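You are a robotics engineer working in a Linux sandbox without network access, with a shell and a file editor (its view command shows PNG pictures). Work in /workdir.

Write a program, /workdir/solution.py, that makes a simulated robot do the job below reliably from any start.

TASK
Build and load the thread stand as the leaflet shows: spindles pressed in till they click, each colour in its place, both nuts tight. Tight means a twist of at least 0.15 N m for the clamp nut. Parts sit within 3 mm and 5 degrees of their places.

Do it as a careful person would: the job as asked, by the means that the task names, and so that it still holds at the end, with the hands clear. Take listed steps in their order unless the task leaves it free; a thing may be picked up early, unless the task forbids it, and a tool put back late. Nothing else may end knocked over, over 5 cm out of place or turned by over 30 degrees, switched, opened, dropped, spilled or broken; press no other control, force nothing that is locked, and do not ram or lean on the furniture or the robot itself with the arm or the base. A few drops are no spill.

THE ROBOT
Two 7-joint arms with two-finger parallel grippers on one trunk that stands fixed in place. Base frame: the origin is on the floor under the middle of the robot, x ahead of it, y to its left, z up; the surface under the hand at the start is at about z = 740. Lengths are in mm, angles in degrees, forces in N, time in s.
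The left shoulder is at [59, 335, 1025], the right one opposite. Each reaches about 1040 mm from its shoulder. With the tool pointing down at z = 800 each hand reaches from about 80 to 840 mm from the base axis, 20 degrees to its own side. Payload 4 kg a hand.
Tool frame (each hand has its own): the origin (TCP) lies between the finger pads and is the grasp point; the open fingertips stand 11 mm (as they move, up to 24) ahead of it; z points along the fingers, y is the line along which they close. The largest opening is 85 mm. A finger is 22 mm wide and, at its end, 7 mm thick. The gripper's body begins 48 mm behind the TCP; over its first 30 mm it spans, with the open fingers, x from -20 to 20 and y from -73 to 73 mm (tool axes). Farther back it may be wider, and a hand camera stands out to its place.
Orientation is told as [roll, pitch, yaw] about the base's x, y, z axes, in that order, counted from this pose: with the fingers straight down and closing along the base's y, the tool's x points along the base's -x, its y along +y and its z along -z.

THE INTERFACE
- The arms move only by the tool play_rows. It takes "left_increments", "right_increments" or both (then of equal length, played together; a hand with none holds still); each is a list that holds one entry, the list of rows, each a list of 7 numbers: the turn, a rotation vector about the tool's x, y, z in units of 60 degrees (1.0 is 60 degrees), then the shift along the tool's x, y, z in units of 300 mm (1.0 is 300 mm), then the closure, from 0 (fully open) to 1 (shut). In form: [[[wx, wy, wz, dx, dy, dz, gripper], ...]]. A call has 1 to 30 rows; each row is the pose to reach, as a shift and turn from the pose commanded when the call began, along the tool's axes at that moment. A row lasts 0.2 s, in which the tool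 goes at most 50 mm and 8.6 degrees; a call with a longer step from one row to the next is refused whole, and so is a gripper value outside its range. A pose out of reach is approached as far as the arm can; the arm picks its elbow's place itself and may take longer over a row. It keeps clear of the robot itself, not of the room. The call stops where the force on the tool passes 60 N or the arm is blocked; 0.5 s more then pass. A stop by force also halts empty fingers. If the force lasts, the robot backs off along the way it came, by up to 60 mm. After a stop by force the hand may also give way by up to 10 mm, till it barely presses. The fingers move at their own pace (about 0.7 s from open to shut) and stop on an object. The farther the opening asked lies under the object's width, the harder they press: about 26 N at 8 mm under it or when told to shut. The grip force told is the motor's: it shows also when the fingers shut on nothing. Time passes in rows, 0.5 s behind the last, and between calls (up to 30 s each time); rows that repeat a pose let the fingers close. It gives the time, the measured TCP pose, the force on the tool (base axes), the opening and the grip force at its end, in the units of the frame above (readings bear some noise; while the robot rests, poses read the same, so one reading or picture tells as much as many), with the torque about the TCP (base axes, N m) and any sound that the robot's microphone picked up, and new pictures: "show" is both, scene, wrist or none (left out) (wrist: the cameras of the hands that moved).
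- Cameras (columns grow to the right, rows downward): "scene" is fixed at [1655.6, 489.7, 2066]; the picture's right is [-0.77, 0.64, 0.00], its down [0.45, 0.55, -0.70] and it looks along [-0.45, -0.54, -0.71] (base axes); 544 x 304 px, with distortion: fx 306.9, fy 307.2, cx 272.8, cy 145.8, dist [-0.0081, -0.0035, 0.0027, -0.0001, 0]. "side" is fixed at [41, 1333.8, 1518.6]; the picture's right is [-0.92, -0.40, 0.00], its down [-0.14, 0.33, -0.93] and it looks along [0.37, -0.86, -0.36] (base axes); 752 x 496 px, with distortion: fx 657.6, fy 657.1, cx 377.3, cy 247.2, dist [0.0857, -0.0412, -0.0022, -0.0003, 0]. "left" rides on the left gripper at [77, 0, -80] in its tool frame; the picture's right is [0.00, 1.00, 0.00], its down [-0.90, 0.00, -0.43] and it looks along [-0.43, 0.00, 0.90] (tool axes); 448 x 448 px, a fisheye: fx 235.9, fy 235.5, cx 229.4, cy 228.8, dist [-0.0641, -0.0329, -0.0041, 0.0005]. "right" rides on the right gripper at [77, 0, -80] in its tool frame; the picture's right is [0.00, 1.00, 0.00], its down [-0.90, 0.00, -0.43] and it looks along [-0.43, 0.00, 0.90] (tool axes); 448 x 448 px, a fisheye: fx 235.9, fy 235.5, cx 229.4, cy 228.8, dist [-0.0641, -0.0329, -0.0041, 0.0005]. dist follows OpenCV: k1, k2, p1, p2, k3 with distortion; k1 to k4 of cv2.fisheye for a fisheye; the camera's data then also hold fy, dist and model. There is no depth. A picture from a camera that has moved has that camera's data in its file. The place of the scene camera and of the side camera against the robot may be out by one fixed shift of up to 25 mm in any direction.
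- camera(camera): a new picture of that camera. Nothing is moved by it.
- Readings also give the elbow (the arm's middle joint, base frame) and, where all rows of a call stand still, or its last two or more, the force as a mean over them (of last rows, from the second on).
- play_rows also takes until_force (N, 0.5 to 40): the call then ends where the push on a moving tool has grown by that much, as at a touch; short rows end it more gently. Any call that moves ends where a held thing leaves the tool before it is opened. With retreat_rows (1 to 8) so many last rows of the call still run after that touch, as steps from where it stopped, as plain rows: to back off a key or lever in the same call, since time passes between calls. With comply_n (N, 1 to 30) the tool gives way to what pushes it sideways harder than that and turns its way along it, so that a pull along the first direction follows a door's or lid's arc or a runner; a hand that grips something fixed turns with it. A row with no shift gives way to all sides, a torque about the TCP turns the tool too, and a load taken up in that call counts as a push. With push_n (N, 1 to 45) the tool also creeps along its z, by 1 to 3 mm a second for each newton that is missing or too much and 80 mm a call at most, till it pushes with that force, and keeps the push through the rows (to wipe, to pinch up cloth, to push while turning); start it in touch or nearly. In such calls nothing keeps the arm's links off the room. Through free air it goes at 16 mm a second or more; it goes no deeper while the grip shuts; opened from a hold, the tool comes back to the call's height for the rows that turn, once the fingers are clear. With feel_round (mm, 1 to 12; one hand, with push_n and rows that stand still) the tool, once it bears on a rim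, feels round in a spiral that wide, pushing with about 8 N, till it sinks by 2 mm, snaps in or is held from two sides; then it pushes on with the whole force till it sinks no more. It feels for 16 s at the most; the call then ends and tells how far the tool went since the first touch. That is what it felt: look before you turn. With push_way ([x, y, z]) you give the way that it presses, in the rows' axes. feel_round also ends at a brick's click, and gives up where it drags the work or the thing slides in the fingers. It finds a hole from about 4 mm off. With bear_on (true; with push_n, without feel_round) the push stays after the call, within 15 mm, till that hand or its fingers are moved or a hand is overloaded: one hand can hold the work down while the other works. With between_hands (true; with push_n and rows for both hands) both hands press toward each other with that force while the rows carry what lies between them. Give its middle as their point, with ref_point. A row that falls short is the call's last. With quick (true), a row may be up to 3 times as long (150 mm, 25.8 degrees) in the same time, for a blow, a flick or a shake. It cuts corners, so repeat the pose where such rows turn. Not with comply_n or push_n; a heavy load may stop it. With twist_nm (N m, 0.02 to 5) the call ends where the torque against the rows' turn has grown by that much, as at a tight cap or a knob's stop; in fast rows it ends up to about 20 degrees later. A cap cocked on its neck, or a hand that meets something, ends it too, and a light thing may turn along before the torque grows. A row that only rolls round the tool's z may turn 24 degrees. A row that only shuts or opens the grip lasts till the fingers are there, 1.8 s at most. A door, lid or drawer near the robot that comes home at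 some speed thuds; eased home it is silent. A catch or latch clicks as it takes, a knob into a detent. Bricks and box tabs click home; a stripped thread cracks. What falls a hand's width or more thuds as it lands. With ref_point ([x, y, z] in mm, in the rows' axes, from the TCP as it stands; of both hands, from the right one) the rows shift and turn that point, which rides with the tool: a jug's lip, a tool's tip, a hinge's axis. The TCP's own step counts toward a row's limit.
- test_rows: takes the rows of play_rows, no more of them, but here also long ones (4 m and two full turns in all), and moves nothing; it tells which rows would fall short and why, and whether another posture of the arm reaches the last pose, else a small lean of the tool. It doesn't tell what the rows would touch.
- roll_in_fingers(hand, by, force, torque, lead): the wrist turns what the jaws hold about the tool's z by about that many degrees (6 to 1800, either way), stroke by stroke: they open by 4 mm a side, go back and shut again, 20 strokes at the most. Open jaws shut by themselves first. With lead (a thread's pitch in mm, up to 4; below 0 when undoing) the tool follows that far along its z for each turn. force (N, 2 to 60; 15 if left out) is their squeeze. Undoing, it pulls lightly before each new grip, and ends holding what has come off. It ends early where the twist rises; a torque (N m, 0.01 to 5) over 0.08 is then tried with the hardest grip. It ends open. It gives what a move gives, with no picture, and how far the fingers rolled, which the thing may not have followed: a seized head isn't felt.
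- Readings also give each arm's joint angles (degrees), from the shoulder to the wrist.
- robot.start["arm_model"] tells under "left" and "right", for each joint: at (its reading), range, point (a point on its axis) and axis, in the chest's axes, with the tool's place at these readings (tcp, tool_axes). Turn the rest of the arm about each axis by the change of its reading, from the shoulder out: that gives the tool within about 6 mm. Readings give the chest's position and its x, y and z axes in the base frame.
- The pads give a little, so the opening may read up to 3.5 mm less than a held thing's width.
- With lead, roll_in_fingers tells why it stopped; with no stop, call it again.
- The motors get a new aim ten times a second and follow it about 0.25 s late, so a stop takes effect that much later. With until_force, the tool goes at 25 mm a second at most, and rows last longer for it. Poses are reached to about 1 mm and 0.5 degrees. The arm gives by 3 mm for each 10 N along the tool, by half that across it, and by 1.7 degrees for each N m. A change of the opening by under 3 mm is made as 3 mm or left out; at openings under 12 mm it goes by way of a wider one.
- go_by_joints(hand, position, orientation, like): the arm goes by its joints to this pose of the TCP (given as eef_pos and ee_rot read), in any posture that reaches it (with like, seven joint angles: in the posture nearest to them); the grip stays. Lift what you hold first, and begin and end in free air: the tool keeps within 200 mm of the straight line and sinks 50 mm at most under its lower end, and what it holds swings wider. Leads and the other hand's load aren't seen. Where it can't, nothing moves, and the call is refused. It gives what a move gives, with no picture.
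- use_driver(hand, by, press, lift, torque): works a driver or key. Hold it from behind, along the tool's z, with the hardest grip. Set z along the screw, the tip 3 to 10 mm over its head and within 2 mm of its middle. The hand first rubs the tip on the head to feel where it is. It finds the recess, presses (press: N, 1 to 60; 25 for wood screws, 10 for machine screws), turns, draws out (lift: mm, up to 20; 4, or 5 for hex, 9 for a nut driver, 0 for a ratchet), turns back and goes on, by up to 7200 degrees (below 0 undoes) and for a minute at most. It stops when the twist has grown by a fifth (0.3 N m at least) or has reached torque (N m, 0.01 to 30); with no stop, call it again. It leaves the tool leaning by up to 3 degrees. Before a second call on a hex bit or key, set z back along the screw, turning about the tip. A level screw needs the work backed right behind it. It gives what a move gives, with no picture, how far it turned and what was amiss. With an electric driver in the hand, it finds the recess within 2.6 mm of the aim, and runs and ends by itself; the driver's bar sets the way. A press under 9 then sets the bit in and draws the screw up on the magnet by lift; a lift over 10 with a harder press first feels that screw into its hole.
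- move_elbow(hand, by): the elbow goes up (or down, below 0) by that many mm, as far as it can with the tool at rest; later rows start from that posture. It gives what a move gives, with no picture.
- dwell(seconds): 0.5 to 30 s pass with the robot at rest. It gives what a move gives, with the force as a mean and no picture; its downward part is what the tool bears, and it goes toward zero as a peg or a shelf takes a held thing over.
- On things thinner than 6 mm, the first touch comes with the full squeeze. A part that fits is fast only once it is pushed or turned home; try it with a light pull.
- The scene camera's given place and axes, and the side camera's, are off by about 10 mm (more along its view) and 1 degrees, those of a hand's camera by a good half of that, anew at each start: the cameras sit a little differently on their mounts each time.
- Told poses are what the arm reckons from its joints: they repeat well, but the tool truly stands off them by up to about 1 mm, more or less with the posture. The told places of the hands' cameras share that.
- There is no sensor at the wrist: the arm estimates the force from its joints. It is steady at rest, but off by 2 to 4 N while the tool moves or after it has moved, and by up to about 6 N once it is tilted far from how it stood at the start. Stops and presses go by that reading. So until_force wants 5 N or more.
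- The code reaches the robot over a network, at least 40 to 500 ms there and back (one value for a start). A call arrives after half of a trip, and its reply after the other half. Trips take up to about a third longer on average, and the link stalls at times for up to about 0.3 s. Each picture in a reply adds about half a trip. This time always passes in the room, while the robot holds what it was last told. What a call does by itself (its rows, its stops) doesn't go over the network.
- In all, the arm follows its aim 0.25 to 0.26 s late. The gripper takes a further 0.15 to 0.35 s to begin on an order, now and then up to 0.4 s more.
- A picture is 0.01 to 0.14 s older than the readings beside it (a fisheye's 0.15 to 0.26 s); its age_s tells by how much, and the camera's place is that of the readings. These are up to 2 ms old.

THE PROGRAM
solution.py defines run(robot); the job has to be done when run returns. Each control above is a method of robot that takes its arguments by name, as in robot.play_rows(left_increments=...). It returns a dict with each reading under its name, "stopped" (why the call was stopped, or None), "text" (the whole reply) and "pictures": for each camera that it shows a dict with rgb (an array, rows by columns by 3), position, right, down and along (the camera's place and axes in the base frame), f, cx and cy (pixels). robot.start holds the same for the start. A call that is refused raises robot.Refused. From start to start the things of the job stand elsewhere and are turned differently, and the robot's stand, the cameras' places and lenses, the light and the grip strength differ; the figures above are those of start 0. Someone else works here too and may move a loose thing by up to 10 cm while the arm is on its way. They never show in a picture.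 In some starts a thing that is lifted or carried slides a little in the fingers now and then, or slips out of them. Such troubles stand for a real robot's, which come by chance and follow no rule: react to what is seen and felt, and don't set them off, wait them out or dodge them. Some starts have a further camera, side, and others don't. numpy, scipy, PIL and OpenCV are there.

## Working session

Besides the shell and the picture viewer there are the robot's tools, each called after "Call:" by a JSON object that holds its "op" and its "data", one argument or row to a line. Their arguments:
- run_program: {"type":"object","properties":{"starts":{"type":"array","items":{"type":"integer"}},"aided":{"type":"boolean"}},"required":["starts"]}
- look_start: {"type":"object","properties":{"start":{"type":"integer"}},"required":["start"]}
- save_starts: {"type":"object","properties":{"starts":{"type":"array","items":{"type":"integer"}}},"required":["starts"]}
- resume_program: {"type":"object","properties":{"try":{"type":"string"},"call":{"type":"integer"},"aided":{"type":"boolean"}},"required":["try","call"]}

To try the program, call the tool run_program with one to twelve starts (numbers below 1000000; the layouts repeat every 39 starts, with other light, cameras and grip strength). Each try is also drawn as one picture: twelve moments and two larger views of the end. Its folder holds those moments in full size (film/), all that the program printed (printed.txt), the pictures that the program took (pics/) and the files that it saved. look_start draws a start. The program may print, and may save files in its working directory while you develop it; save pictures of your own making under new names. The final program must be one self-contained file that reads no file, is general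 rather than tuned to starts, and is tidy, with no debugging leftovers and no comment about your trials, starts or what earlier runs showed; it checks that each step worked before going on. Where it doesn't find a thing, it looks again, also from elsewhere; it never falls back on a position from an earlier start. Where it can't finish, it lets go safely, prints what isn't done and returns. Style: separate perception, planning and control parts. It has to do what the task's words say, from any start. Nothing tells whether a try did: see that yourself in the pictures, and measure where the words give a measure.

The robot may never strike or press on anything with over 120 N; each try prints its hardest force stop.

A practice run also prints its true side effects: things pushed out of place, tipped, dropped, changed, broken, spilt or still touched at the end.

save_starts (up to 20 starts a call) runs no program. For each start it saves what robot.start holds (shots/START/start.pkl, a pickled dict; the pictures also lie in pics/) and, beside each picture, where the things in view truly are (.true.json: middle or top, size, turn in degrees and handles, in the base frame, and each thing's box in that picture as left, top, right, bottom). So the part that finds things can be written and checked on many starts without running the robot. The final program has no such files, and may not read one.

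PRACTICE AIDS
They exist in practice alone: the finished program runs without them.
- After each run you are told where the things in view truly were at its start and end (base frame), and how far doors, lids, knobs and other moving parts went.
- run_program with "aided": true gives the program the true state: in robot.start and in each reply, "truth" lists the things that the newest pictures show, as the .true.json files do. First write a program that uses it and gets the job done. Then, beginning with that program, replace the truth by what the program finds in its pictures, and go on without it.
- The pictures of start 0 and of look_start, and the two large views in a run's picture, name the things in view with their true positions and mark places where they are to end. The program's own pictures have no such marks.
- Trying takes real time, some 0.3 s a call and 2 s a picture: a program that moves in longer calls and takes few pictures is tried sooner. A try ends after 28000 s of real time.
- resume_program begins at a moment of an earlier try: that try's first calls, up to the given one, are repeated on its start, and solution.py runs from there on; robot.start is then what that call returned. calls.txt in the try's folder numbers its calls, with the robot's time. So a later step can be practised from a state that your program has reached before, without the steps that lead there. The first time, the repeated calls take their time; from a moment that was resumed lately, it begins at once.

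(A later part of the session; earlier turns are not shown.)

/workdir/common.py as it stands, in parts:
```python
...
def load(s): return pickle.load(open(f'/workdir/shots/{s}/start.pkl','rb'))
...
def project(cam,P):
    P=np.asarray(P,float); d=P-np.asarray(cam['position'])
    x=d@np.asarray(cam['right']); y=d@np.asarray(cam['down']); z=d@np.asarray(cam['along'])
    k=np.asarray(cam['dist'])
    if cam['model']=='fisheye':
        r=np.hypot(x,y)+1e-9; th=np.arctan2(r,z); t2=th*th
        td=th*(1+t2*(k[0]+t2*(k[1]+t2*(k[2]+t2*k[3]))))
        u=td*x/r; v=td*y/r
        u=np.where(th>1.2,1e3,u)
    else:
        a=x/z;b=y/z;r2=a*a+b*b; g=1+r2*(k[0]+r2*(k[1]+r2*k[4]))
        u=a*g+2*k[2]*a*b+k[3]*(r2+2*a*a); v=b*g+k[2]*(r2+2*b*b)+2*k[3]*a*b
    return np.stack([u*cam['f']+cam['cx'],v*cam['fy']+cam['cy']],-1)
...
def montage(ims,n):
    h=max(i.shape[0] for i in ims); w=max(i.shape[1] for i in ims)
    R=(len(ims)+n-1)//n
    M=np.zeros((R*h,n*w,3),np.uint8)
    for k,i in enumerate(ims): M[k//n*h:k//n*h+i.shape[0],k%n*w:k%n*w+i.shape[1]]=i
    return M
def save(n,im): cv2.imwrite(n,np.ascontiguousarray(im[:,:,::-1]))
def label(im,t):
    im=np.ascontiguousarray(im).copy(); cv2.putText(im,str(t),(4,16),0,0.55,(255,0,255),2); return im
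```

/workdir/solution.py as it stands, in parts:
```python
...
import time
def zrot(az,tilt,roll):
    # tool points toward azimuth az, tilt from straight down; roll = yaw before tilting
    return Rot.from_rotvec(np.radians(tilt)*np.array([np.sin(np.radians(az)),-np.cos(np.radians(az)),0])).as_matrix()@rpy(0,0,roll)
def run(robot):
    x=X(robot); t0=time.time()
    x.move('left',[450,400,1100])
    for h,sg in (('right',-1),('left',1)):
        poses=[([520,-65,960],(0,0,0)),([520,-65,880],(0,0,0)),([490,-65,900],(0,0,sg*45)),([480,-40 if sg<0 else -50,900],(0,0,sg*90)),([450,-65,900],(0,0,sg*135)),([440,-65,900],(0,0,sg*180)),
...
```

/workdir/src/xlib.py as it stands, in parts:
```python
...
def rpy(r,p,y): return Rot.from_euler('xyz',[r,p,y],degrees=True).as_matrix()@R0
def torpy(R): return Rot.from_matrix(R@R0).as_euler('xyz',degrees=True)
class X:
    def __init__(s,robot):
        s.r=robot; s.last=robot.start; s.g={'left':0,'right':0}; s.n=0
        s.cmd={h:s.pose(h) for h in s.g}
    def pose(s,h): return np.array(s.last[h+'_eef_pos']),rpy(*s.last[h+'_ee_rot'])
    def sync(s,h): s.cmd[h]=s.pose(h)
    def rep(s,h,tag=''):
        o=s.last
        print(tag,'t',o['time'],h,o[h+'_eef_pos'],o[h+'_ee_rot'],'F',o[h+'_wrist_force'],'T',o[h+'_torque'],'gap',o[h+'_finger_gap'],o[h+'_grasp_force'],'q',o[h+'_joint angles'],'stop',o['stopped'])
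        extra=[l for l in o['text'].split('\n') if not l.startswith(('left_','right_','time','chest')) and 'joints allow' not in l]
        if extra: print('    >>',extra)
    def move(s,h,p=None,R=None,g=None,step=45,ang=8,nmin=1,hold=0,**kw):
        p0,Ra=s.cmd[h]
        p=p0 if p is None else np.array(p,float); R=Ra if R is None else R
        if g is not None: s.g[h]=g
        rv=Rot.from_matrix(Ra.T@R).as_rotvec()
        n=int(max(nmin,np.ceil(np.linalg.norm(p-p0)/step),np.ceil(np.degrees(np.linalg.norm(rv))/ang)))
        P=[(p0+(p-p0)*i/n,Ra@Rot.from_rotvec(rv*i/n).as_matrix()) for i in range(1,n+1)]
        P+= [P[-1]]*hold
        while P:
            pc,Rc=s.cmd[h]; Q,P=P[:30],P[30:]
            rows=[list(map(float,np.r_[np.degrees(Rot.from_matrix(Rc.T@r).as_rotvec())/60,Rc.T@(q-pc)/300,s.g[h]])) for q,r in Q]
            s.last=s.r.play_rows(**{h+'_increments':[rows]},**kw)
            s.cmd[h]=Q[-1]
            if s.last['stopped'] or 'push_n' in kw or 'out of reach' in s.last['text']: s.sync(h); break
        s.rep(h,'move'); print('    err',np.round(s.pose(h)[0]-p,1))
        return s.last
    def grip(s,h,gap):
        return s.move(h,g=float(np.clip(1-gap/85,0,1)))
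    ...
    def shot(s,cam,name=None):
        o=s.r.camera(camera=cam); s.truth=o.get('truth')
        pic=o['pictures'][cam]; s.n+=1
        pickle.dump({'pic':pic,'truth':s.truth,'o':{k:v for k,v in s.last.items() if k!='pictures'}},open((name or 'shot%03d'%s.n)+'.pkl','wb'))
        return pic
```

View /workdir/v/a.png

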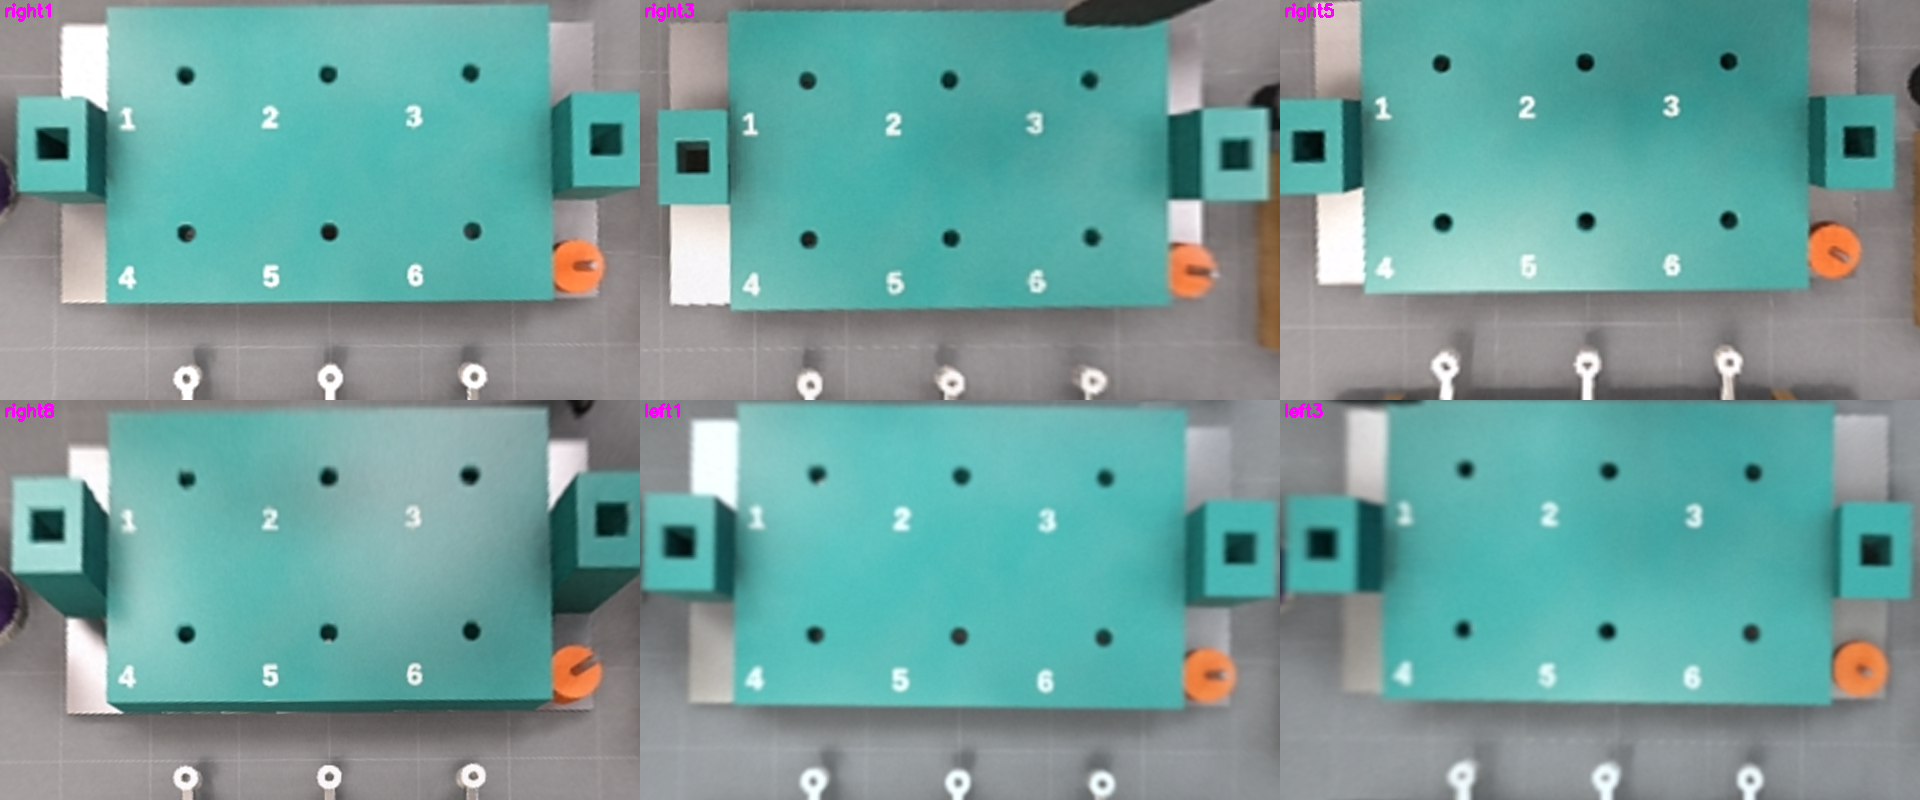

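```bash
cd /workdir; cat > ba.py <<'E'
from common import *
from scipy.spatial.transform import Rotation as Rot
from scipy.optimize import least_squares
from scipy import ndimage as ndi
def corr(pic,c):
    R=np.stack([pic['right'],pic['down'],pic['along']],1); u,_,vt=np.linalg.svd(R); R=u@vt
    R2=R@Rot.from_rotvec(np.radians(c[3:6])).as_matrix()
    q=dict(pic); q.update(position=pic['position']+R@c[:3],right=R2[:,0],down=R2[:,1],along=R2[:,2])
    if len(c)>6: q['f']=pic['f']*(1+c[6]/100); q['fy']=pic['fy']*(1+c[6]/100); q['cx']=pic['cx']+c[7]; q['cy']=pic['cy']+c[8]
    return q
def patch(cam,P,half,res):
    a=np.arange(-half,half+1e-6,res); X,Y=np.meshgrid(a,a,indexing='ij')
    Q=np.stack([X+P[0],Y+P[1],np.full_like(X,P[2])],-1)
    uv=project(cam,Q).astype(np.float32)
    return cv2.remap(cam['rgb'].astype(np.float32),uv[...,0],uv[...,1],cv2.INTER_LINEAR),Q,uv
def spot(cam,P,size,half,ch=1):
    im,Q,uv=patch(cam,P,half,0.25)
    if (np.hypot(uv[...,0]-cam['cx'],uv[...,1]-cam['cy'])>215).any(): return None
    g=im[...,ch]; bg=np.percentile(g,70); m=g<bg*0.55
    L,n=ndi.label(m); best=None
    for k in range(1,n+1):
        b=L==k
        if b[0].any() or b[-1].any() or b[:,0].any() or b[:,-1].any(): continue
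        A=b.sum()/16
        if 0.6*size<A<1.5*size:
            ring=ndi.binary_dilation(b,iterations=12)&~ndi.binary_dilation(b,iterations=8)
            bg=np.median(g[ring]); w=np.clip((0.75*bg-g)/(0.3*bg),0,1)*ndi.binary_dilation(b,iterations=8)
            c=(Q*w[...,None]).sum((0,1))/w.sum()
            if best is None or np.linalg.norm(c-P)<np.linalg.norm(best[0]-P): best=(c,w.sum()/16)
    return best
E
cat > /tmp/a.py <<'E'
import sys; sys.path.insert(0,'/workdir')
from ba import *
np.set_printoptions(precision=2,suppress=True,linewidth=150)
D='/workdir/runs/004_start0/'
V=[(h,pickle.load(open(D+'cal_%s%02d.pkl'%(h,i),'rb'))['pic']) for h,n in (('right',17),('left',12)) for i in range(n)]
pts=[[505+dx,-65+dy,768,60,16] for dx in (40,-40) for dy in (72,0,-72)]+[[505,63,790,220,16],[505,-193,790,220,16]]
pts+=[[x,y,764,65,16] for x in (487,425) for y in (-265,-330,-395)]+[[352,63,770,55,10],[352,-193,770,55,10]]
P=np.array(pts)[:,:3].astype(float); C={'right':np.zeros(6),'left':np.zeros(6)}
for it in range(4):
    obs=[]
    for vi,(h,p) in enumerate(V):
        cam=corr(p,C[h])
        for k in range(len(P)):
            if it==0 and k>=6: continue
            s=spot(cam,P[k],pts[k][3],pts[k][4] if it else 20)
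            if s: obs.append((vi,k,project(cam,s[0]),s[1]))
    def res(x):
        Q=x[12:].reshape(-1,3); cams=[corr(p,x[:6] if h=='right' else x[6:12]) for h,p in V]
        return np.r_[np.concatenate([project(cams[vi],Q[k])-uv for vi,k,uv,_ in obs]),(Q-P).ravel()*1e-3]
    r=least_squares(res,np.r_[C['right'],C['left'],P.ravel()],loss='soft_l1',f_scale=0.5)
    C={'right':r.x[:6],'left':r.x[6:12]}; P=r.x[12:].reshape(-1,3)
    e=r.fun[:2*len(obs)].reshape(-1,2); print(len(obs),np.sqrt((e**2).mean()),C)
for k in range(len(P)): print(k,P[k],sum(o[1]==k for o in obs),np.median([o[3] for o in obs if o[1]==k] or [0]))
for vi in range(len(V)):
    m=np.array([o[0]==vi for o in obs]); 
    if m.any(): print(V[vi][0],vi,m.sum(),e[m].mean(0),e[m].std(0))
pickle.dump(C,open('/workdir/cal0.pkl','wb'))
E
python3 /tmp/a.py
```

```text
161 0.6724171381080443 {'right': array([ 4.76,  0.66, -2.24, -0.73,  0.  ,  0.36]), 'left': array([-1.53,  3.31, -0.56, -0.2 ,  0.39, -0.7 ])}
296 0.656028853148874 {'right': array([ 4.27, -0.21, -2.16, -0.92,  0.15,  0.34]), 'left': array([-2.89,  2.3 , -0.19, -0.46,  0.71, -0.75])}
296 0.6559893822310688 {'right': array([ 4.27, -0.21, -2.16, -0.92,  0.15,  0.34]), 'left': array([-2.89,  2.3 , -0.19, -0.46,  0.71, -0.75])}
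296 0.656017546197221 {'right': array([ 4.27, -0.21, -2.16, -0.92,  0.15,  0.34]), 'left': array([-2.89,  2.3 , -0.19, -0.46,  0.71, -0.75])}
0 [545.7    8.21 769.  ] 26 48.977894
1 [545.78 -64.11 769.19] 28 49.265934
2 [ 545.93 -136.04  769.2 ] 25 49.71952
3 [465.41   8.   768.85] 26 52.81539
4 [465.68 -64.41 769.33] 29 50.69996
5 [ 465.91 -136.39  769.36] 28 50.270576
6 [505.37  64.16 785.4 ] 25 205.152
7 [ 506.06 -192.18  785.51] 26 189.09949
8 [ 488.4  -263.92  764.76] 15 55.280937
9 [ 489.05 -329.3   764.3 ] 10 54.479378
10 [ 489.27 -394.33  764.48] 7 64.82034
11 [ 426.39 -264.02  764.81] 15 59.04124
12 [ 427.01 -329.25  764.19] 10 56.43421
13 [ 427.36 -394.4   764.57] 4 64.49932
14 [352.58  63.65 770.04] 12 56.94284
15 [ 353.5  -192.02  769.04] 10 44.224274
right 0 14 [0.12 0.67] [0.38 0.81]
right 1 11 [-0.1  -0.34] [0.19 0.15]
right 2 13 [0.21 0.41] [0.84 0.83]
right 3 10 [0.16 0.48] [0.12 0.27]
right 4 11 [0.52 0.54] [0.26 0.42]
right 5 13 [0.88 0.84] [0.53 0.39]
right 6 11 [0.11 0.65] [0.16 0.36]
right 7 9 [-0.    0.55] [0.32 0.28]
right 8 9 [-0.19  0.21] [0.24 0.08]
right 9 9 [-0.32 -0.71] [0.22 0.17]
right 10 15 [-0.02 -0.48] [0.24 0.3 ]
right 11 14 [-0.35 -0.39] [0.3  0.26]
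right 12 16 [ 0.03 -0.27] [0.1  0.17]
right 13 13 [-0.05 -0.18] [0.17 0.23]
right 14 12 [ 0.4 -0.1] [0.29 0.13]
right 15 12 [-0.44 -0.58] [0.18 0.23]
right 16 11 [-0.33 -0.06] [0.18 0.17]
left 17 6 [ 0.57 -0.04] [0.21 0.19]
left 18 8 [1.34 0.11] [0.45 0.23]
left 19 8 [0.23 0.38] [0.25 0.24]
left 20 8 [-0.46  0.36] [0.09 0.2 ]
left 21 10 [-1.14 -0.41] [0.29 0.13]
left 22 8 [-1.25 -1.1 ] [0.11 0.22]
left 23 8 [-0.57  0.23] [0.12 0.24]
left 24 9 [-0.85  0.05] [0.22 0.19]
left 25 8 [1.18 0.24] [0.59 0.3 ]
left 26 7 [0.4  0.43] [0.47 0.31]
left 27 8 [ 0.47 -0.4 ] [0.23 0.33]
left 28 5 [ 2.49 -0.11] [0.46 0.5 ]
```

```bash
cd /workdir; python3 - <<'E'
s=open('src/xlib.py').read()
s=s.replace("class X:","""def zrot(az,tilt,roll):
    return Rot.from_rotvec(np.radians(tilt)*np.array([np.sin(np.radians(az)),-np.cos(np.radians(az)),0])).as_matrix()@rpy(0,0,roll)
_log=open('log.txt','w')
def print(*a):
    _log.write(' '.join(map(str,a))+'\\n'); _log.flush()
class X:""")
s=s.replace("; print('    err',np.round(s.pose(h)[0]-p,1))","")
s=s.replace("'q',o[h+'_joint angles'],","")
open('src/xlib.py','w').write(s)
E
cat > src/e3.py <<'E'
def run(robot):
    x=X(robot); h='right'
    x.move('left',[450,400,1100])
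    x.move(h,[420,-250,980]); x.move(h,[410,-250,800]); x.shot(h,'sp0')
    x.move(h,[420,-250,850]); x.move(h,[390,-200,800],rpy(0,0,40)); x.shot(h,'sp1')
    x.move(h,[470,-190,830],rpy(0,0,0)); x.shot(h,'pin0')
    x.move(h,[470,-190,900],zrot(0,40,0)); x.move(h,[480,-190,815]); x.shot(h,'pin1')
    x.move(h,[480,-190,900]);x.move(h,[480,-335,950],zrot(0,60,0)); x.move(h,[540,-335,870]); x.shot(h,'post0')
    x.move(h,[480,-335,900]); x.move(h,[480,-100,900],rpy(0,0,0))
    x.move(h,[400,127,870]); x.move(h,[370,127,800]); x.shot(h,'bob0')
    x.move(h,[370,127,880]);x.move(h,[400,127,850],zrot(0,50,0));x.move(h,[450,127,800]); x.shot(h,'cone0')
    x.move(h,[400,127,900]);x.move(h,[480,-200,980],rpy(0,0,0))
    # pick the post
    x.move(h,[570,-295,980],g=1-35/85); x.move(h,[570,-295,905]); x.shot(h,'post1'); x.grip(h,0); x.move(h,[570,-295,980]); x.shot(h,'post2')
    x.move(h,[505,-193,990]); x.move(h,[505,-193,945]); x.shot(h,'post3')
    x.move(h,[505,-193,990]); x.move(h,[500,-50,1100])
    x.move('left',[500,150,1000],zrot(-90,65,-90)); x.move('left',[500,10,900]); x.shot('left','post4')
    x.move('left',[500,200,1000]); x.move('left',[450,400,1100],rpy(0,0,0))
    x.move(h,[505,-193,990]); x.move(h,[505.5,-192.5,942]); x.move(h,[505.5,-192.5,900],until_force=8,step=3); x.shot(h,'post5')
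    x.move(h,g=0.5); x.move(h,[505,-193,990]); x.shot(h,'post6'); print([t for t in x.truth if 'post' in t['name']])
E
cat src/xlib.py src/e3.py > solution.py
```

```text
(no output)
```

Call:
{"op": "run_program", "data": {
  "starts": [0],
  "aided": true
}}

```text
start 0: the program ran to its end; ended at 57 s after 50 calls; force stops 0; side effects: none; picture: runs/005_start0/film.png
truly, at the start (base frame, mm): red mini cone middle [403.0, 362.0, 786.0], turned -179.0 degrees; yellow mini cone middle [591.0, 358.0, 786.0], turned 175.0 degrees; blue mini cone middle [491.0, 198.0, 786.0], turned 175.0 degrees; green mini cone middle [473.0, 259.0, 786.0], turned 80.0 degrees; white mini cone middle [333.0, 278.0, 786.0], turned -94.0 degrees; purple mini cone middle [492.0, 126.0, 786.0], turned -38.0 degrees; square post middle [570.0, -295.0, 836.0], turned -90.0 degrees; square post middle [570.0, -375.0, 836.0], turned -90.0 degrees; thread guide bar middle [352.0, -65.0, 766.0], turned -90.0 degrees; spare bobbin middle [308.0, 127.0, 758.0], turned 171.0 degrees; cone spindle middle [649.0, -348.0, 764.0], turned 177.0 degrees; cone spindle middle [345.0, -250.0, 764.0], turned -154.0 degrees; cone spindle middle [599.0, -458.0, 764.0], turned 101.0 degrees; cone spindle middle [624.0, -197.0, 764.0], turned -68.0 degrees; cone spindle middle [375.0, -459.0, 764.0], turned 28.0 degrees; cone spindle middle [296.0, -393.0, 758.0], turned 98.0 degrees
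truly, at the end (base frame, mm): red mini cone middle [404.0, 306.0, 771.0], turned -179.0 degrees; yellow mini cone middle [591.0, 358.0, 786.0], turned 175.0 degrees; blue mini cone middle [491.0, 198.0, 786.0], turned 175.0 degrees; green mini cone middle [473.0, 259.0, 786.0], turned 80.0 degrees; white mini cone middle [333.0, 278.0, 786.0], turned -94.0 degrees; purple mini cone middle [492.0, 126.0, 786.0], turned -38.0 degrees; square post middle [505.0, -193.0, 840.0], turned -90.0 degrees; square post middle [570.0, -375.0, 836.0], turned -90.0 degrees; thread guide bar middle [352.0, -65.0, 766.0], turned -90.0 degrees; spare bobbin middle [308.0, 127.0, 758.0], turned 171.0 degrees; cone spindle middle [649.0, -348.0, 764.0], turned 177.0 degrees; cone spindle middle [345.0, -250.0, 764.0], turned -154.0 degrees; cone spindle middle [599.0, -458.0, 764.0], turned 101.0 degrees; cone spindle middle [624.0, -197.0, 764.0], turned -68.0 degrees; cone spindle middle [375.0, -459.0, 764.0], turned 28.0 degrees; cone spindle middle [296.0, -393.0, 758.0], turned 98.0 degrees
```

```bash
cd /workdir; D=runs/005_start0; tail -16 $D/log.txt | cut -c1-330; python3 -c "
from common import *
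D='$D/'
f=lambda n: pickle.load(open(D+n+'.pkl','rb'))
N='sp0 sp1 pin0 pin1 post0 bob0 cone0 post1 post2 post3 post4 post5'.split()
for n in N: print(n,[t['centre'] for t in f(n)['truth'] if 'red' in t['name']],end=' ')
ims=[label(f(n)['pic']['rgb'][::-1,::-1],n) for n in N]
save('v/a.png',montage(ims,4))
"
```

```text
move t 38.1 right [505.0, -192.1, 989.7] [-0.2, 0.1, 0.0] F [-1.5, 1.5, -3.8] T [-0.09, -0.33, -0.25] gap 13.9 25.8 stop None
move t 39.6 right [500.8, -48.8, 1098.9] [-0.5, 0.1, -0.1] F [1.0, -0.6, -1.7] T [0.22, -0.1, -0.12] gap 13.9 25.8 stop None
move t 43.1 left [491.5, 190.9, 1015.8] [-12.7, -55.2, -65.6] F [-1.7, 1.5, -0.7] T [-0.55, -0.28, -0.17] gap 85.3 0.1 stop None
    >> ['left hand out of reach, approached as far as the arm can: row 12 (row 12: joint 6, 7 at its end (1 is at the shoulder); short by 6.0 mm and 2.0 degrees)']
move t 44.7 left [494.2, 109.8, 962.1] [-13.7, -54.7, -64.5] F [-2.4, 0.3, 1.4] T [-0.14, -0.15, 0.14] gap 85.3 0.0 stop None
    >> ['left hand out of reach, approached as far as the arm can: row 3 (row 3: joint 7 at its end (1 is at the shoulder); short by 31.0 mm and 1.0 degrees)', 'the left upper arm leant on something, up to 10 N']
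move t 45.9 left [494.7, 140.1, 975.4] [-13.8, -54.7, -64.4] F [-1.5, -1.4, -0.3] T [-0.28, -0.45, 0.05] gap 85.3 0.0 stop None
    >> ['left hand out of reach, approached as far as the arm can: row 2 (row 2: joint 6, 7 at its end (1 is at the shoulder); short by 33.0 mm and 0.0 degrees)']
move t 49.0 left [449.2, 399.8, 1101.0] [0.0, -0.1, 0.1] F [-0.3, -0.3, 0.1] T [0.14, -0.57, -0.29] gap 85.3 0.1 stop None
move t 50.6 right [505.4, -192.6, 988.8] [-0.2, 0.1, 0.1] F [0.3, -0.2, -1.8] T [0.01, -0.03, 0.07] gap 13.9 25.7 stop None
move t 51.5 right [505.6, -192.3, 941.3] [-0.3, 0.1, 0.0] F [-1.0, -0.3, -2.0] T [0.09, -0.38, 0.08] gap 13.9 25.3 stop None
move t 54.9 right [505.7, -191.8, 908.6] [-0.2, 0.1, 0.0] F [-1.8, -0.3, -1.4] T [0.44, -0.32, 0.1] gap 13.9 26.2 stop stopped in row 14 (right hand): the force on the tool changed by as much as was asked; the commanded pose now lies on the row's line, as far along as the tool got
    >> ["stopped in row 14 (right hand): the force on the tool changed by as much as was asked; the commanded pose now lies on the row's line, as far along as the tool got"]
move t 56.1 right [505.7, -191.9, 908.6] [-0.2, 0.1, 0.0] F [-1.5, -0.7, -1.5] T [0.37, -0.35, 0.09] gap 42.5 0.0 stop None
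move t 57.2 right [505.5, -193.4, 990.1] [-0.2, 0.0, 0.0] F [-0.3, -0.2, -2.0] T [0.12, -0.08, -0.17] gap 42.2 0.0 stop None
[{'name': 'square post', 'centre': [505.0, -193.0, 840.0], 'size': [14.0, 14.0, 169.0], 'yaw': -90.0, 'tilt': 0, 'foot_top_z': [756.0, 925.0]}, {'name': 'square post', 'centre': [570.0, -375.0, 836.0], 'size': [14.0, 14.0, 169.0], 'yaw': -90.0, 'tilt': 0, 'foot_top_z': [752.0, 921.0]}]
sp0 [[403.0, 362.0, 786.0]] sp1 [[403.0, 362.0, 786.0]] pin0 [[403.0, 362.0, 786.0]] pin1 [[403.0, 362.0, 786.0]] post0 [[403.0, 362.0, 786.0]] bob0 [[403.0, 362.0, 786.0]] cone0 [[403.0, 362.0, 786.0]] post1 [[403.0, 362.0, 786.0]] post2 [[403.0, 362.0, 786.0]] post3 [[403.0, 362.0, 786.0]] post4 [[403.0, 362.0, 786.0]] post5 [[404.0, 306.0, 771.0]] 
```

View /workdir/v/a.png

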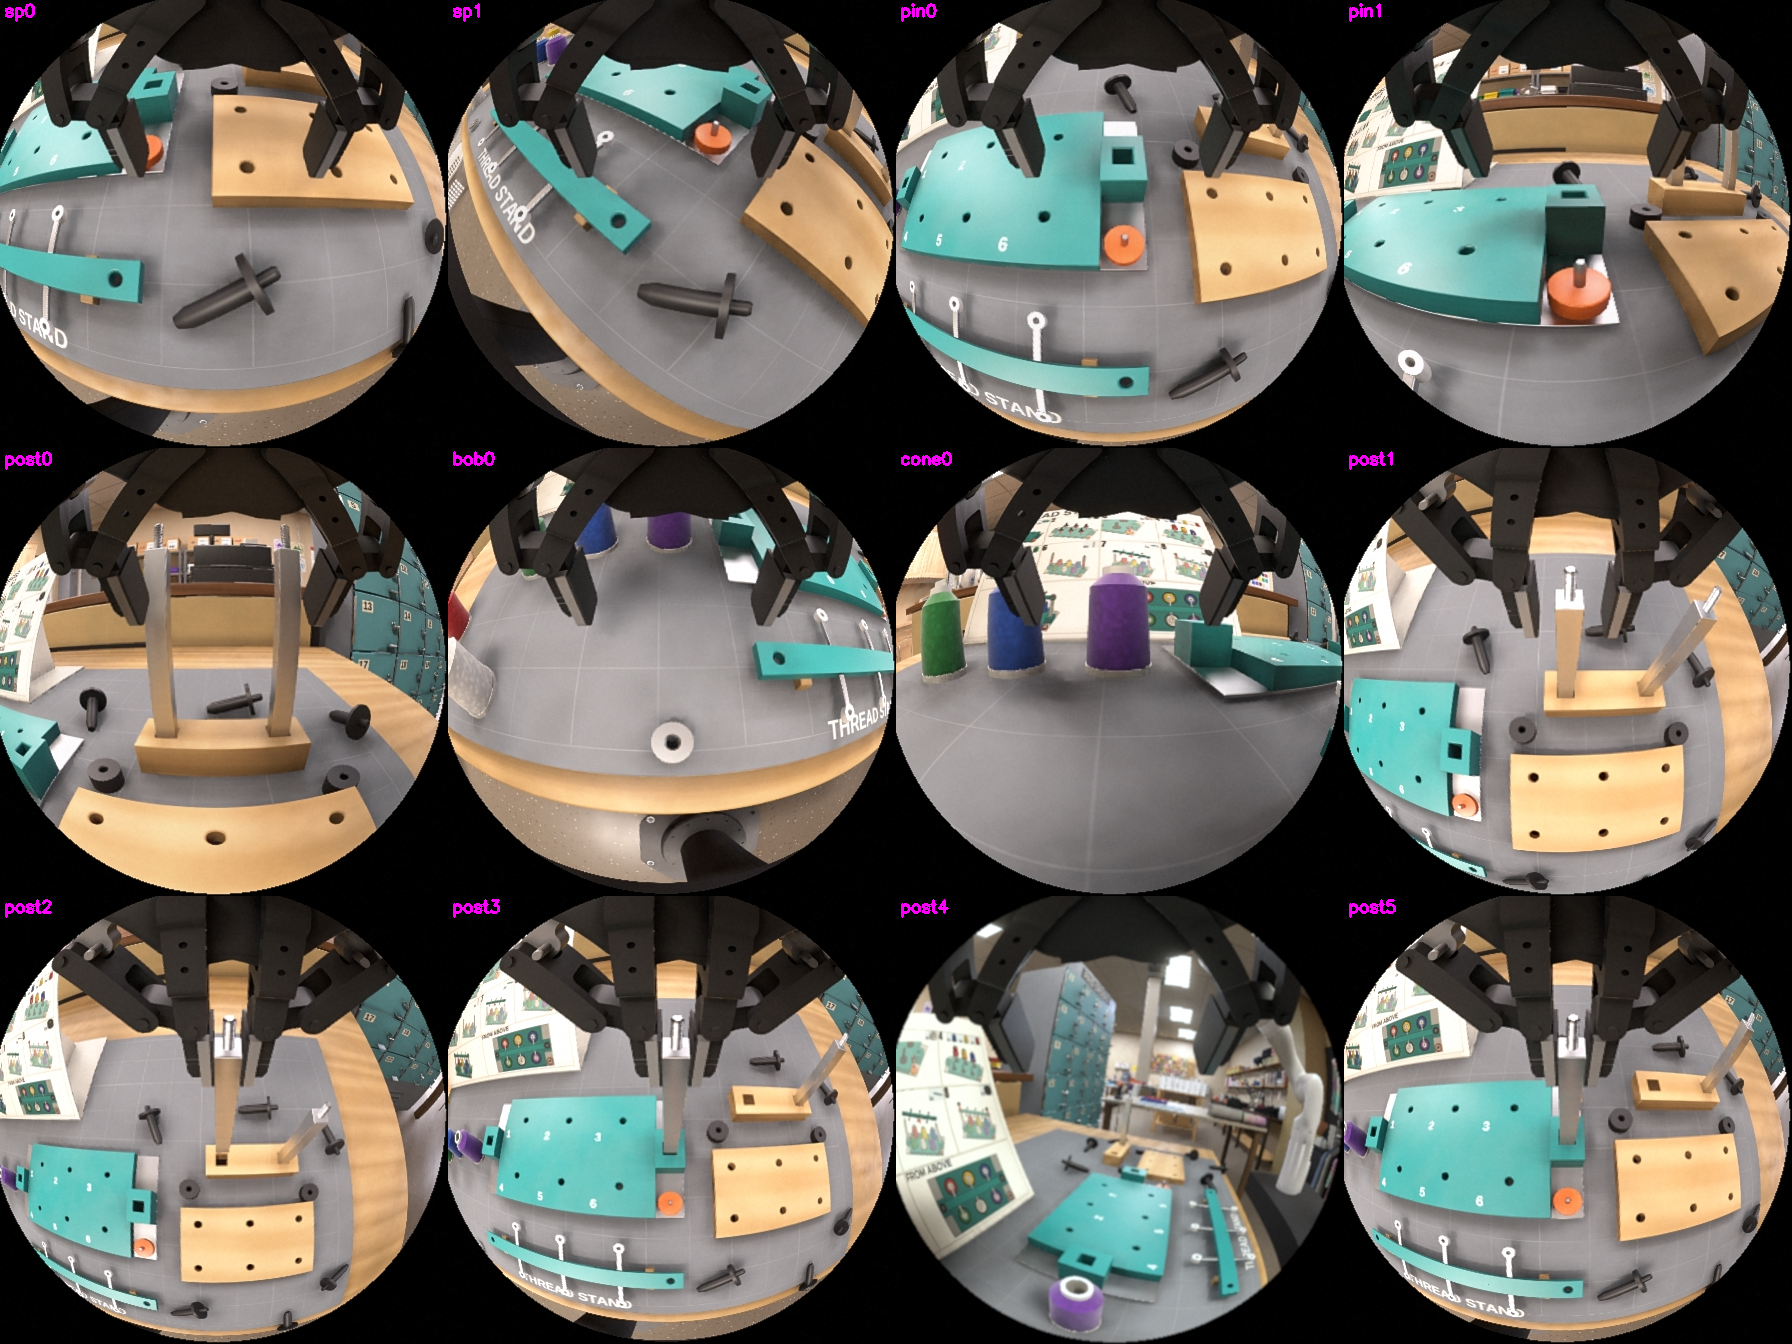

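```bash
cd /workdir; cat >> ba.py <<'E'
def plane(cam,O,U,V,hu,hv,res,grid=5,gam=0.6):
    a=np.arange(-hu,hu,res); b=np.arange(hv,-hv,-res); A,B=np.meshgrid(a,b)
    P=np.array(O)+A[...,None]*np.array(U)+B[...,None]*np.array(V)
    uv=project(cam,P).astype(np.float32)
    im=cv2.remap(cam['rgb'],uv[...,0],uv[...,1],cv2.INTER_CUBIC); im=(255*(im/255.)**gam).astype(np.uint8)
    if grid:
      for k in range(-200,201,grid):
        u=int(round((k+hu)/res)); v=int(round((hv-k)/res)); c=(255,0,0) if k==0 else (0,255,255) if k%10 else (255,255,0)
        if 0<=u<im.shape[1]: im[::5,u]=c
        if 0<=v<im.shape[0]: im[v,::5]=c
    return im
def facing(cam,O,a):
    a=np.array(a,float); a/=np.linalg.norm(a); u=np.cross(np.array(O)-cam['position'],a); return u/np.linalg.norm(u),a
E
cat > /tmp/a.py <<'E'
import sys; sys.path.insert(0,'/workdir')
from ba import *
C=pickle.load(open('cal0.pkl','rb'))
f=lambda n: corr(pickle.load(open('runs/005_start0/'+n+'.pkl','rb'))['pic'],C['right'])
ims=[]
c=f('sp0'); O=[345,-250,764]; 
p=np.array([np.cos(np.radians(116)),np.sin(np.radians(116)),0])*np.sin(np.radians(106))+[0,0,np.cos(np.radians(106))]
ims.append(plane(c,O,*facing(c,O,p),25,40,0.1))
c=f('cone0'); O=[492,126,787]; ims.append(plane(c,O,*facing(c,O,[0,0,1]),27,40,0.1))
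c=f('pin1'); O=[447,-191,765]; ims.append(plane(c,O,*facing(c,O,[0,0,1]),20,40,0.1))
c=f('post0'); O=[570,-295,900]; ims.append(plane(c,O,*facing(c,O,[0,0,1]),20,40,0.1))
r1=np.hstack(ims); ims=[]
ims.append(plane(f('bob0'),[308,127,763.5],[0,-1,0],[1,0,0],17,20,0.1))
ims.append(plane(f('pin0'),[447,-191,762],[0,-1,0],[1,0,0],20,20,0.1))
ims.append(plane(f('pin0'),[505,-193,785],[0,-1,0],[1,0,0],20,20,0.1))
ims.append(plane(f('post0'),[524,-256,766],[0,-1,0],[1,0,0],20,20,0.1))
ims.append(plane(f('sp0'),[352,-193,770],[0,-1,0],[1,0,0],17,20,0.1))
save('v/a.png',np.vstack([r1,np.hstack(ims)[:,:r1.shape[1]]]))
E
python3 /tmp/a.py
```

```text
(no output)
```

View /workdir/v/a.png

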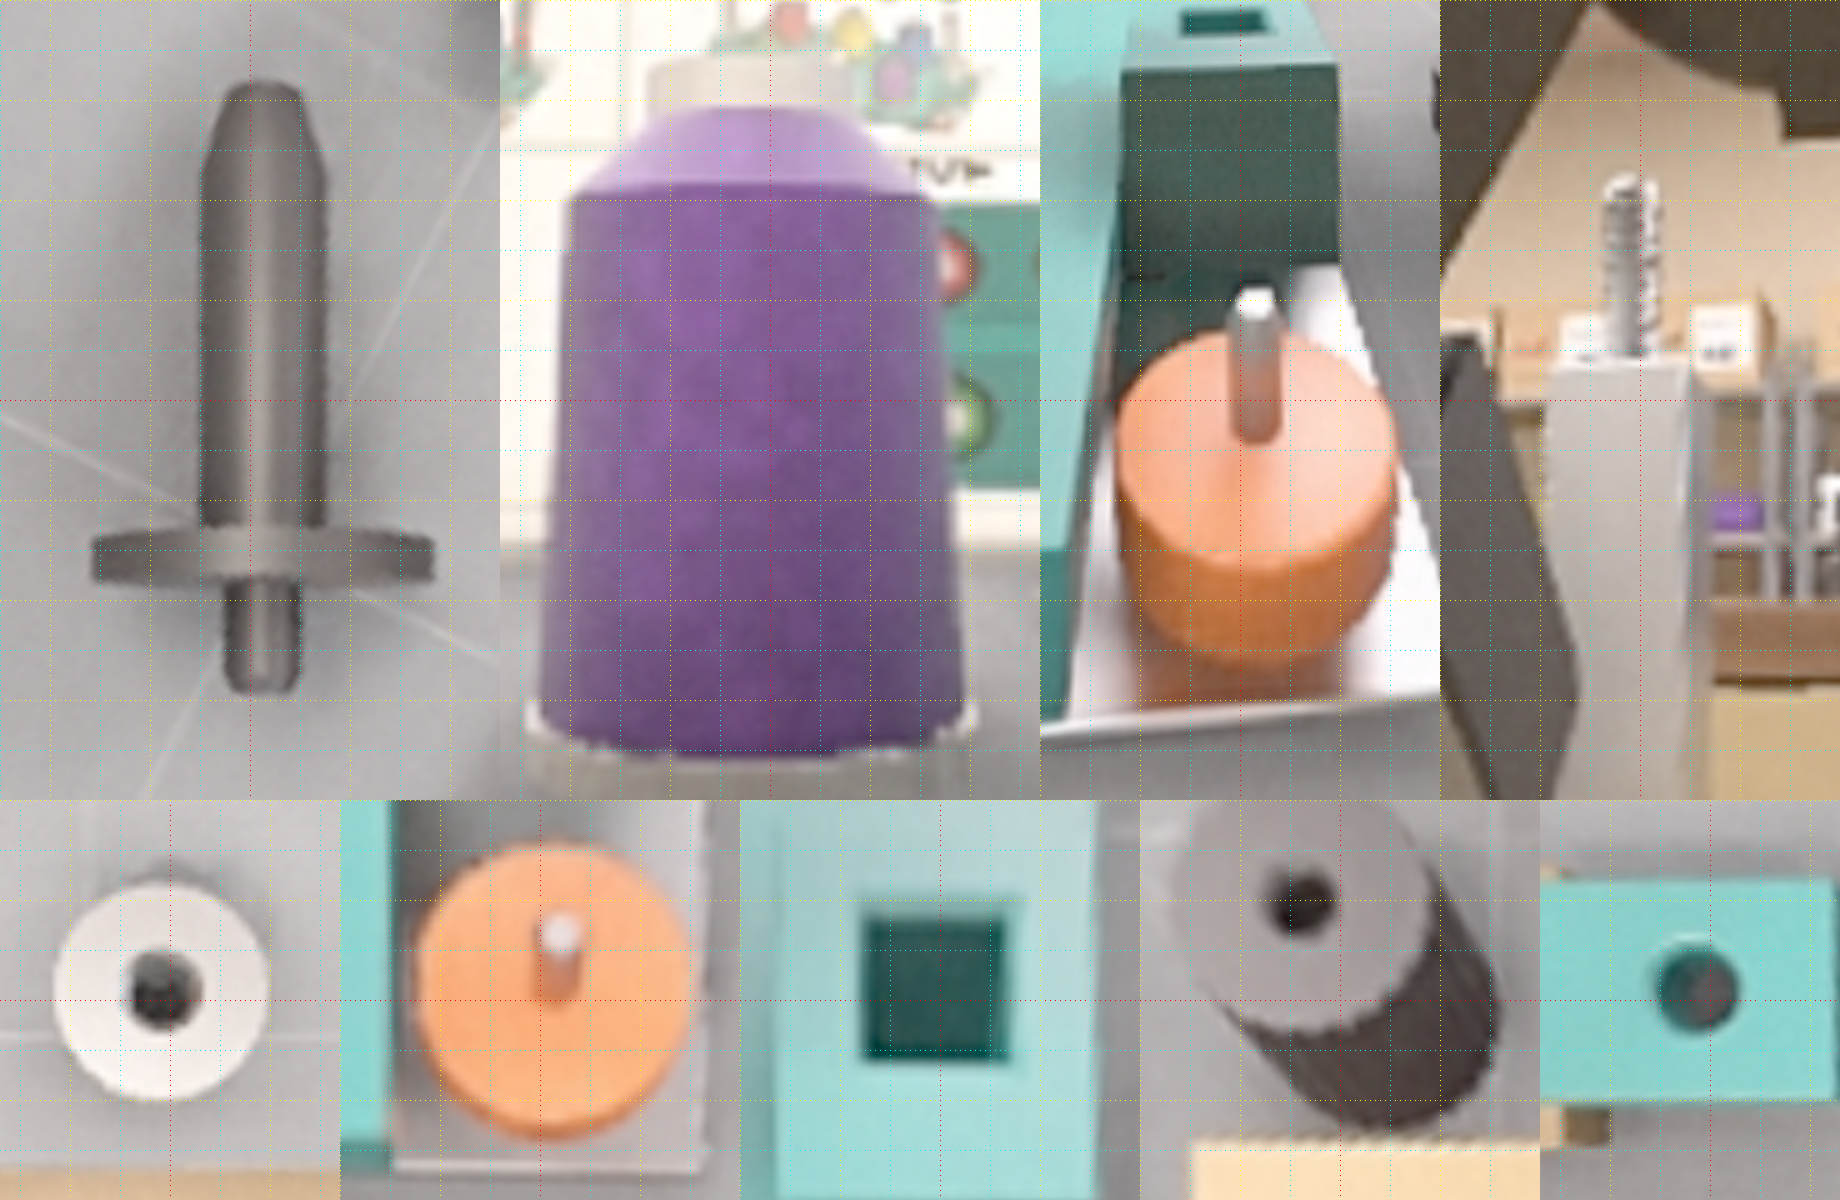

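```bash
cd /workdir; cat > /tmp/ik.py <<'E'
import sys,re; sys.path.insert(0,'/workdir')
from common import *
from scipy.spatial.transform import Rotation as Rot
np.set_printoptions(precision=1,suppress=True,linewidth=170)
R0=np.diag([-1.,1,-1])
def rpy(a): return Rot.from_euler('xyz',a,degrees=True).as_matrix()@R0
st=load(0)
def fk(h,q):
    m=st['arm_model'][h]; A=np.array(m['axis']); P=np.array(m['point'])+st['chest position']
    R=np.eye(3); t=np.zeros(3); ax=[];pt=[]
    for i in range(7):
        ax.append(R@A[i]); pt.append(R@P[i]+t)
        Ri=Rot.from_rotvec(A[i]/np.linalg.norm(A[i])*np.radians(q[i]-m['at'][i])).as_matrix()
        t=t+R@(P[i]-Ri@P[i]); R=R@Ri
    return R@(np.array(m['tcp'])+st['chest position'])+t,R@np.array(m['tool_axes']).T,np.array(ax),np.array(pt)
def step(h,q,p,R,W=np.ones(7)):
    for _ in range(3):
        p1,R1,ax,pt=fk(h,q); J=np.vstack([np.cross(ax,p1-pt).T/1000,ax.T])
        e=np.r_[(p-p1)/1000,Rot.from_matrix(R@R1.T).as_rotvec()]
        q=q+np.degrees(W*(np.linalg.pinv(J*W)@e))
    return q
if __name__=='__main__':
  L=[]
  for l in open('/workdir/runs/004_start0/printed.txt'):
    m=re.match(r'move t \S+ (\w+) (\[.*?\]) (\[.*?\]).* q (\[.*?\])',l)
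    if m: L.append((m[1],np.array(eval(m[2])),rpy(eval(m[3])),np.array(eval(m[4]))))
  for h in('right','left'):
    S=[l for l in L if l[0]==h]
    for a,b in zip(S,S[1:20]):
        q=a[3].copy(); rv=Rot.from_matrix(a[2].T@b[2]).as_rotvec()
        for s in np.linspace(0,1,21)[1:]: q=step(h,q,a[1]+(b[1]-a[1])*s,a[2]@Rot.from_rotvec(rv*s).as_matrix())
        f=fk(h,b[3]); print(h[0],b[3],q-b[3],f[0]-b[1],f[3][3][2].round())
E
python3 /tmp/ik.py
```

```text
r [  0.9  52.  -57.6  81.5  44.7  70.9 116.9] [ 0.1 -0.3  0.6  0.1 -0.5 -0.4  0.3] [-0.1  0.5  0.3] 1288.0
r [  4.4  43.6 -48.4  85.8  34.2  66.3  76.1] [-0.2  0.2 -0.6  0.   0.5  0.2 -0.4] [-0.2 -0.4 -0.5] 1333.0
r [ 12.7  40.4 -37.6  84.9  26.1  63.5  34.8] [ 0.3 -0.1  0.6  0.  -0.4 -0.1  0.2] [0.2 0.3 0.4] 1348.0
r [ 17.   33.2 -26.3  93.5  16.7  57.1  -3.8] [-0.3  0.1 -0.5  0.   0.4  0.1 -0.3] [-0.   0.6 -0.1] 1378.0
r [ 25.2  30.3 -14.2  95.7   8.7  55.  -42.6] [-0.3 -0.  -0.5  0.   0.3 -0.  -0.2] [-0.3 -0.3 -0.4] 1389.0
r [ 10.   37.9 -37.5  89.8  25.4  61.   35.9] [ 0.2 -0.2  0.4  0.1 -0.3 -0.2  0.3] [0.1 0.1 0. ] 1359.0
r [-15.2  42.1 -52.3 104.5  16.7  35.8  52. ] [ 0.2 -0.2  0.6  0.  -0.9 -0.2  0.7] [-0.5  0.2  0.2] 1340.0
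r [ 12.6  33.6 -43.7 113.3  67.8  44.6  79.7] [-0.4  0.3 -0.7  0.   0.4  0.4 -0.2] [ 0.6 -0.1  0.7] 1378.0
r [-21.7  52.8 -70.3  97.4  37.8  48.2 125.7] [-0.2  0.4 -0.5  0.   0.7  0.3 -0.5] [-0.1  0.2  0.3] 1284.0
r [  3.3  59.  -58.2  62.8  35.7  89.5 127.6] [-0.   0.1 -0.3 -0.   0.2  0.1 -0. ] [-0.  -0.3 -0.4] 1246.0
r [-10.6  49.1 -58.7  94.3  45.8  63.9 119.2] [ 0.2 -0.4  0.6  0.  -0.4 -0.4  0.3] [-0.4  0.5 -0.1] 1304.0
r [ -9.9  39.6 -64.9  85.7  36.3  77.6 122.4] [-0.2  0.2 -0.6 -0.1  0.4  0.3 -0.4] [-0.1  0.1 -0.5] 1353.0
r [-14.1  42.6 -65.1  81.2  38.5  80.2 128.6] [ 0.2 -0.5  0.8  0.1 -0.6 -0.4  0.5] [ 0.1 -0.2 -0.3] 1338.0
r [-44.3  37.4 -73.2  95.   36.8  75.7 144.8] [-0.1 -0.1  0.1  0.1  0.  -0.1  0. ] [-0.   0.6  0.2] 1363.0
r [-28.9  48.4 -64.4  69.9  42.5  85.6 150.8] [-0.1  0.3 -0.5 -0.   0.4  0.2 -0.3] [-0.3  0.1  0.2] 1309.0
r [-53.7  31.5 -79.3 105.6  33.   71.  144.4] [ 0.1 -0.4  0.4  0.  -0.3 -0.3  0.3] [-0.2 -0.4 -0.1] 1387.0
r [-45.6  38.6 -68.1 115.5  43.8  56.7 135.2] [-0.   0.1 -0.1 -0.  -0.   0.1 -0. ] [ 0.4 -0.1  0.1] 1357.0
r [  0.4  38.8 -61.3 103.8  38.8  61.3 103.6] [-0.2  0.3 -0.4 -0.   0.3  0.3 -0.3] [ 0.6 -0.   0.2] 1356.0
r [ -8.2  34.4 -68.3  79.9  31.6  86.2 121.8] [ 0.1 -0.3  0.4  0.1 -0.3 -0.1  0.2] [ 0.4  0.1 -0.2] 1375.0
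l [ 24.4  50.8 -42.4  54.   31.6  84.8 122.4] [-0.1  0.2 -0.7 -0.   0.6  0.1 -0.3] [ 0.   0.5 -0.2] 1294.0
l [ 23.4  54.5 -40.8  62.2  33.5  74.  119.7] [-0.1  0.1 -0.2  0.   0.3  0.1 -0.1] [-0.3 -0.6  0.1] 1272.0
l [ 27.6  47.9 -31.5  67.2  24.3  71.1  76.7] [-0.   0.1 -0.2 -0.1  0.2  0.1 -0.1] [0.2 0.3 0.3] 1309.0
l [ 31.1  43.8 -21.2  71.8  15.6  67.3  37.2] [-0.1  0.  -0.1  0.   0.1  0.   0. ] [0.2 0.  0.1] 1330.0
l [ 39.7  41.  -10.1  74.9   7.2  64.9  -5.6] [ 0.  0. -0. -0. -0. -0. -0.] [0.1 0.3 0.3] 1343.0
l [ 46.7  39.4   1.2  77.2  -0.8  63.5 -45.5] [-0. -0. -0. -0. -0. -0.  0.] [-0.3  0.4 -0.5] 1350.0
l [ 33.2  44.1 -21.1  71.1  15.8  67.7  35.3] [ 0.   0.   0.1 -0.   0.  -0.   0. ] [-0.7 -0.4  0.4] 1329.0
l [ 10.8  41.8 -36.1  93.4   5.7  35.2  49.5] [ 0.4 -0.3  0.9  0.1 -1.1  0.   0.9] [ 0.1 -0.6  0.3] 1341.0
l [ 36.6  39.5 -28.8  94.1  54.7  49.7  85.7] [-0.   0.1 -0.  -0.1  0.   0.1  0. ] [-0.1 -0.1  0.3] 1351.0
l [  1.2  50.4 -56.2  86.1  29.6  45.5 123. ] [-0.1  0.2 -0.3 -0.   0.2  0.1 -0.1] [-0.2 -0.2  0.1] 1297.0
l [ 27.   61.7 -33.1  39.5  18.1  94.4 132.7] [ -2.9   2.6 -13.6  -0.4  11.4   2.   -4.6] [-0.3  0.4 -0.8] 1227.0
l [ 18.3  45.6 -31.3  80.9  25.   60.6 125.7] [-0.1  0.   0.   0.  -0.  -0.1  0.1] [-0.4 -0.2  0.2] 1322.0
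l [  5.2  24.6 -38.9  80.1  15.2  80.5 136. ] [ 0.4 -0.2  0.7  0.  -0.3 -0.1  0.3] [ 0.1 -0.  -0.2] 1409.0
l [-48.4  18.5 -53.8  82.2  14.8  87.  175.3] [13.4 -4.4 21.   0.5 -7.2 -1.4  7.2] [ 0.1 -0.1 -0. ] 1425.0
l [-48.3  39.5 -46.3 110.3 -44.1  59.4 126.4] [ 0.2 -0.1  0.3 -0.  -0.1  0.1  0.2] [ 0.   0.1 -0. ] 1352.0
```

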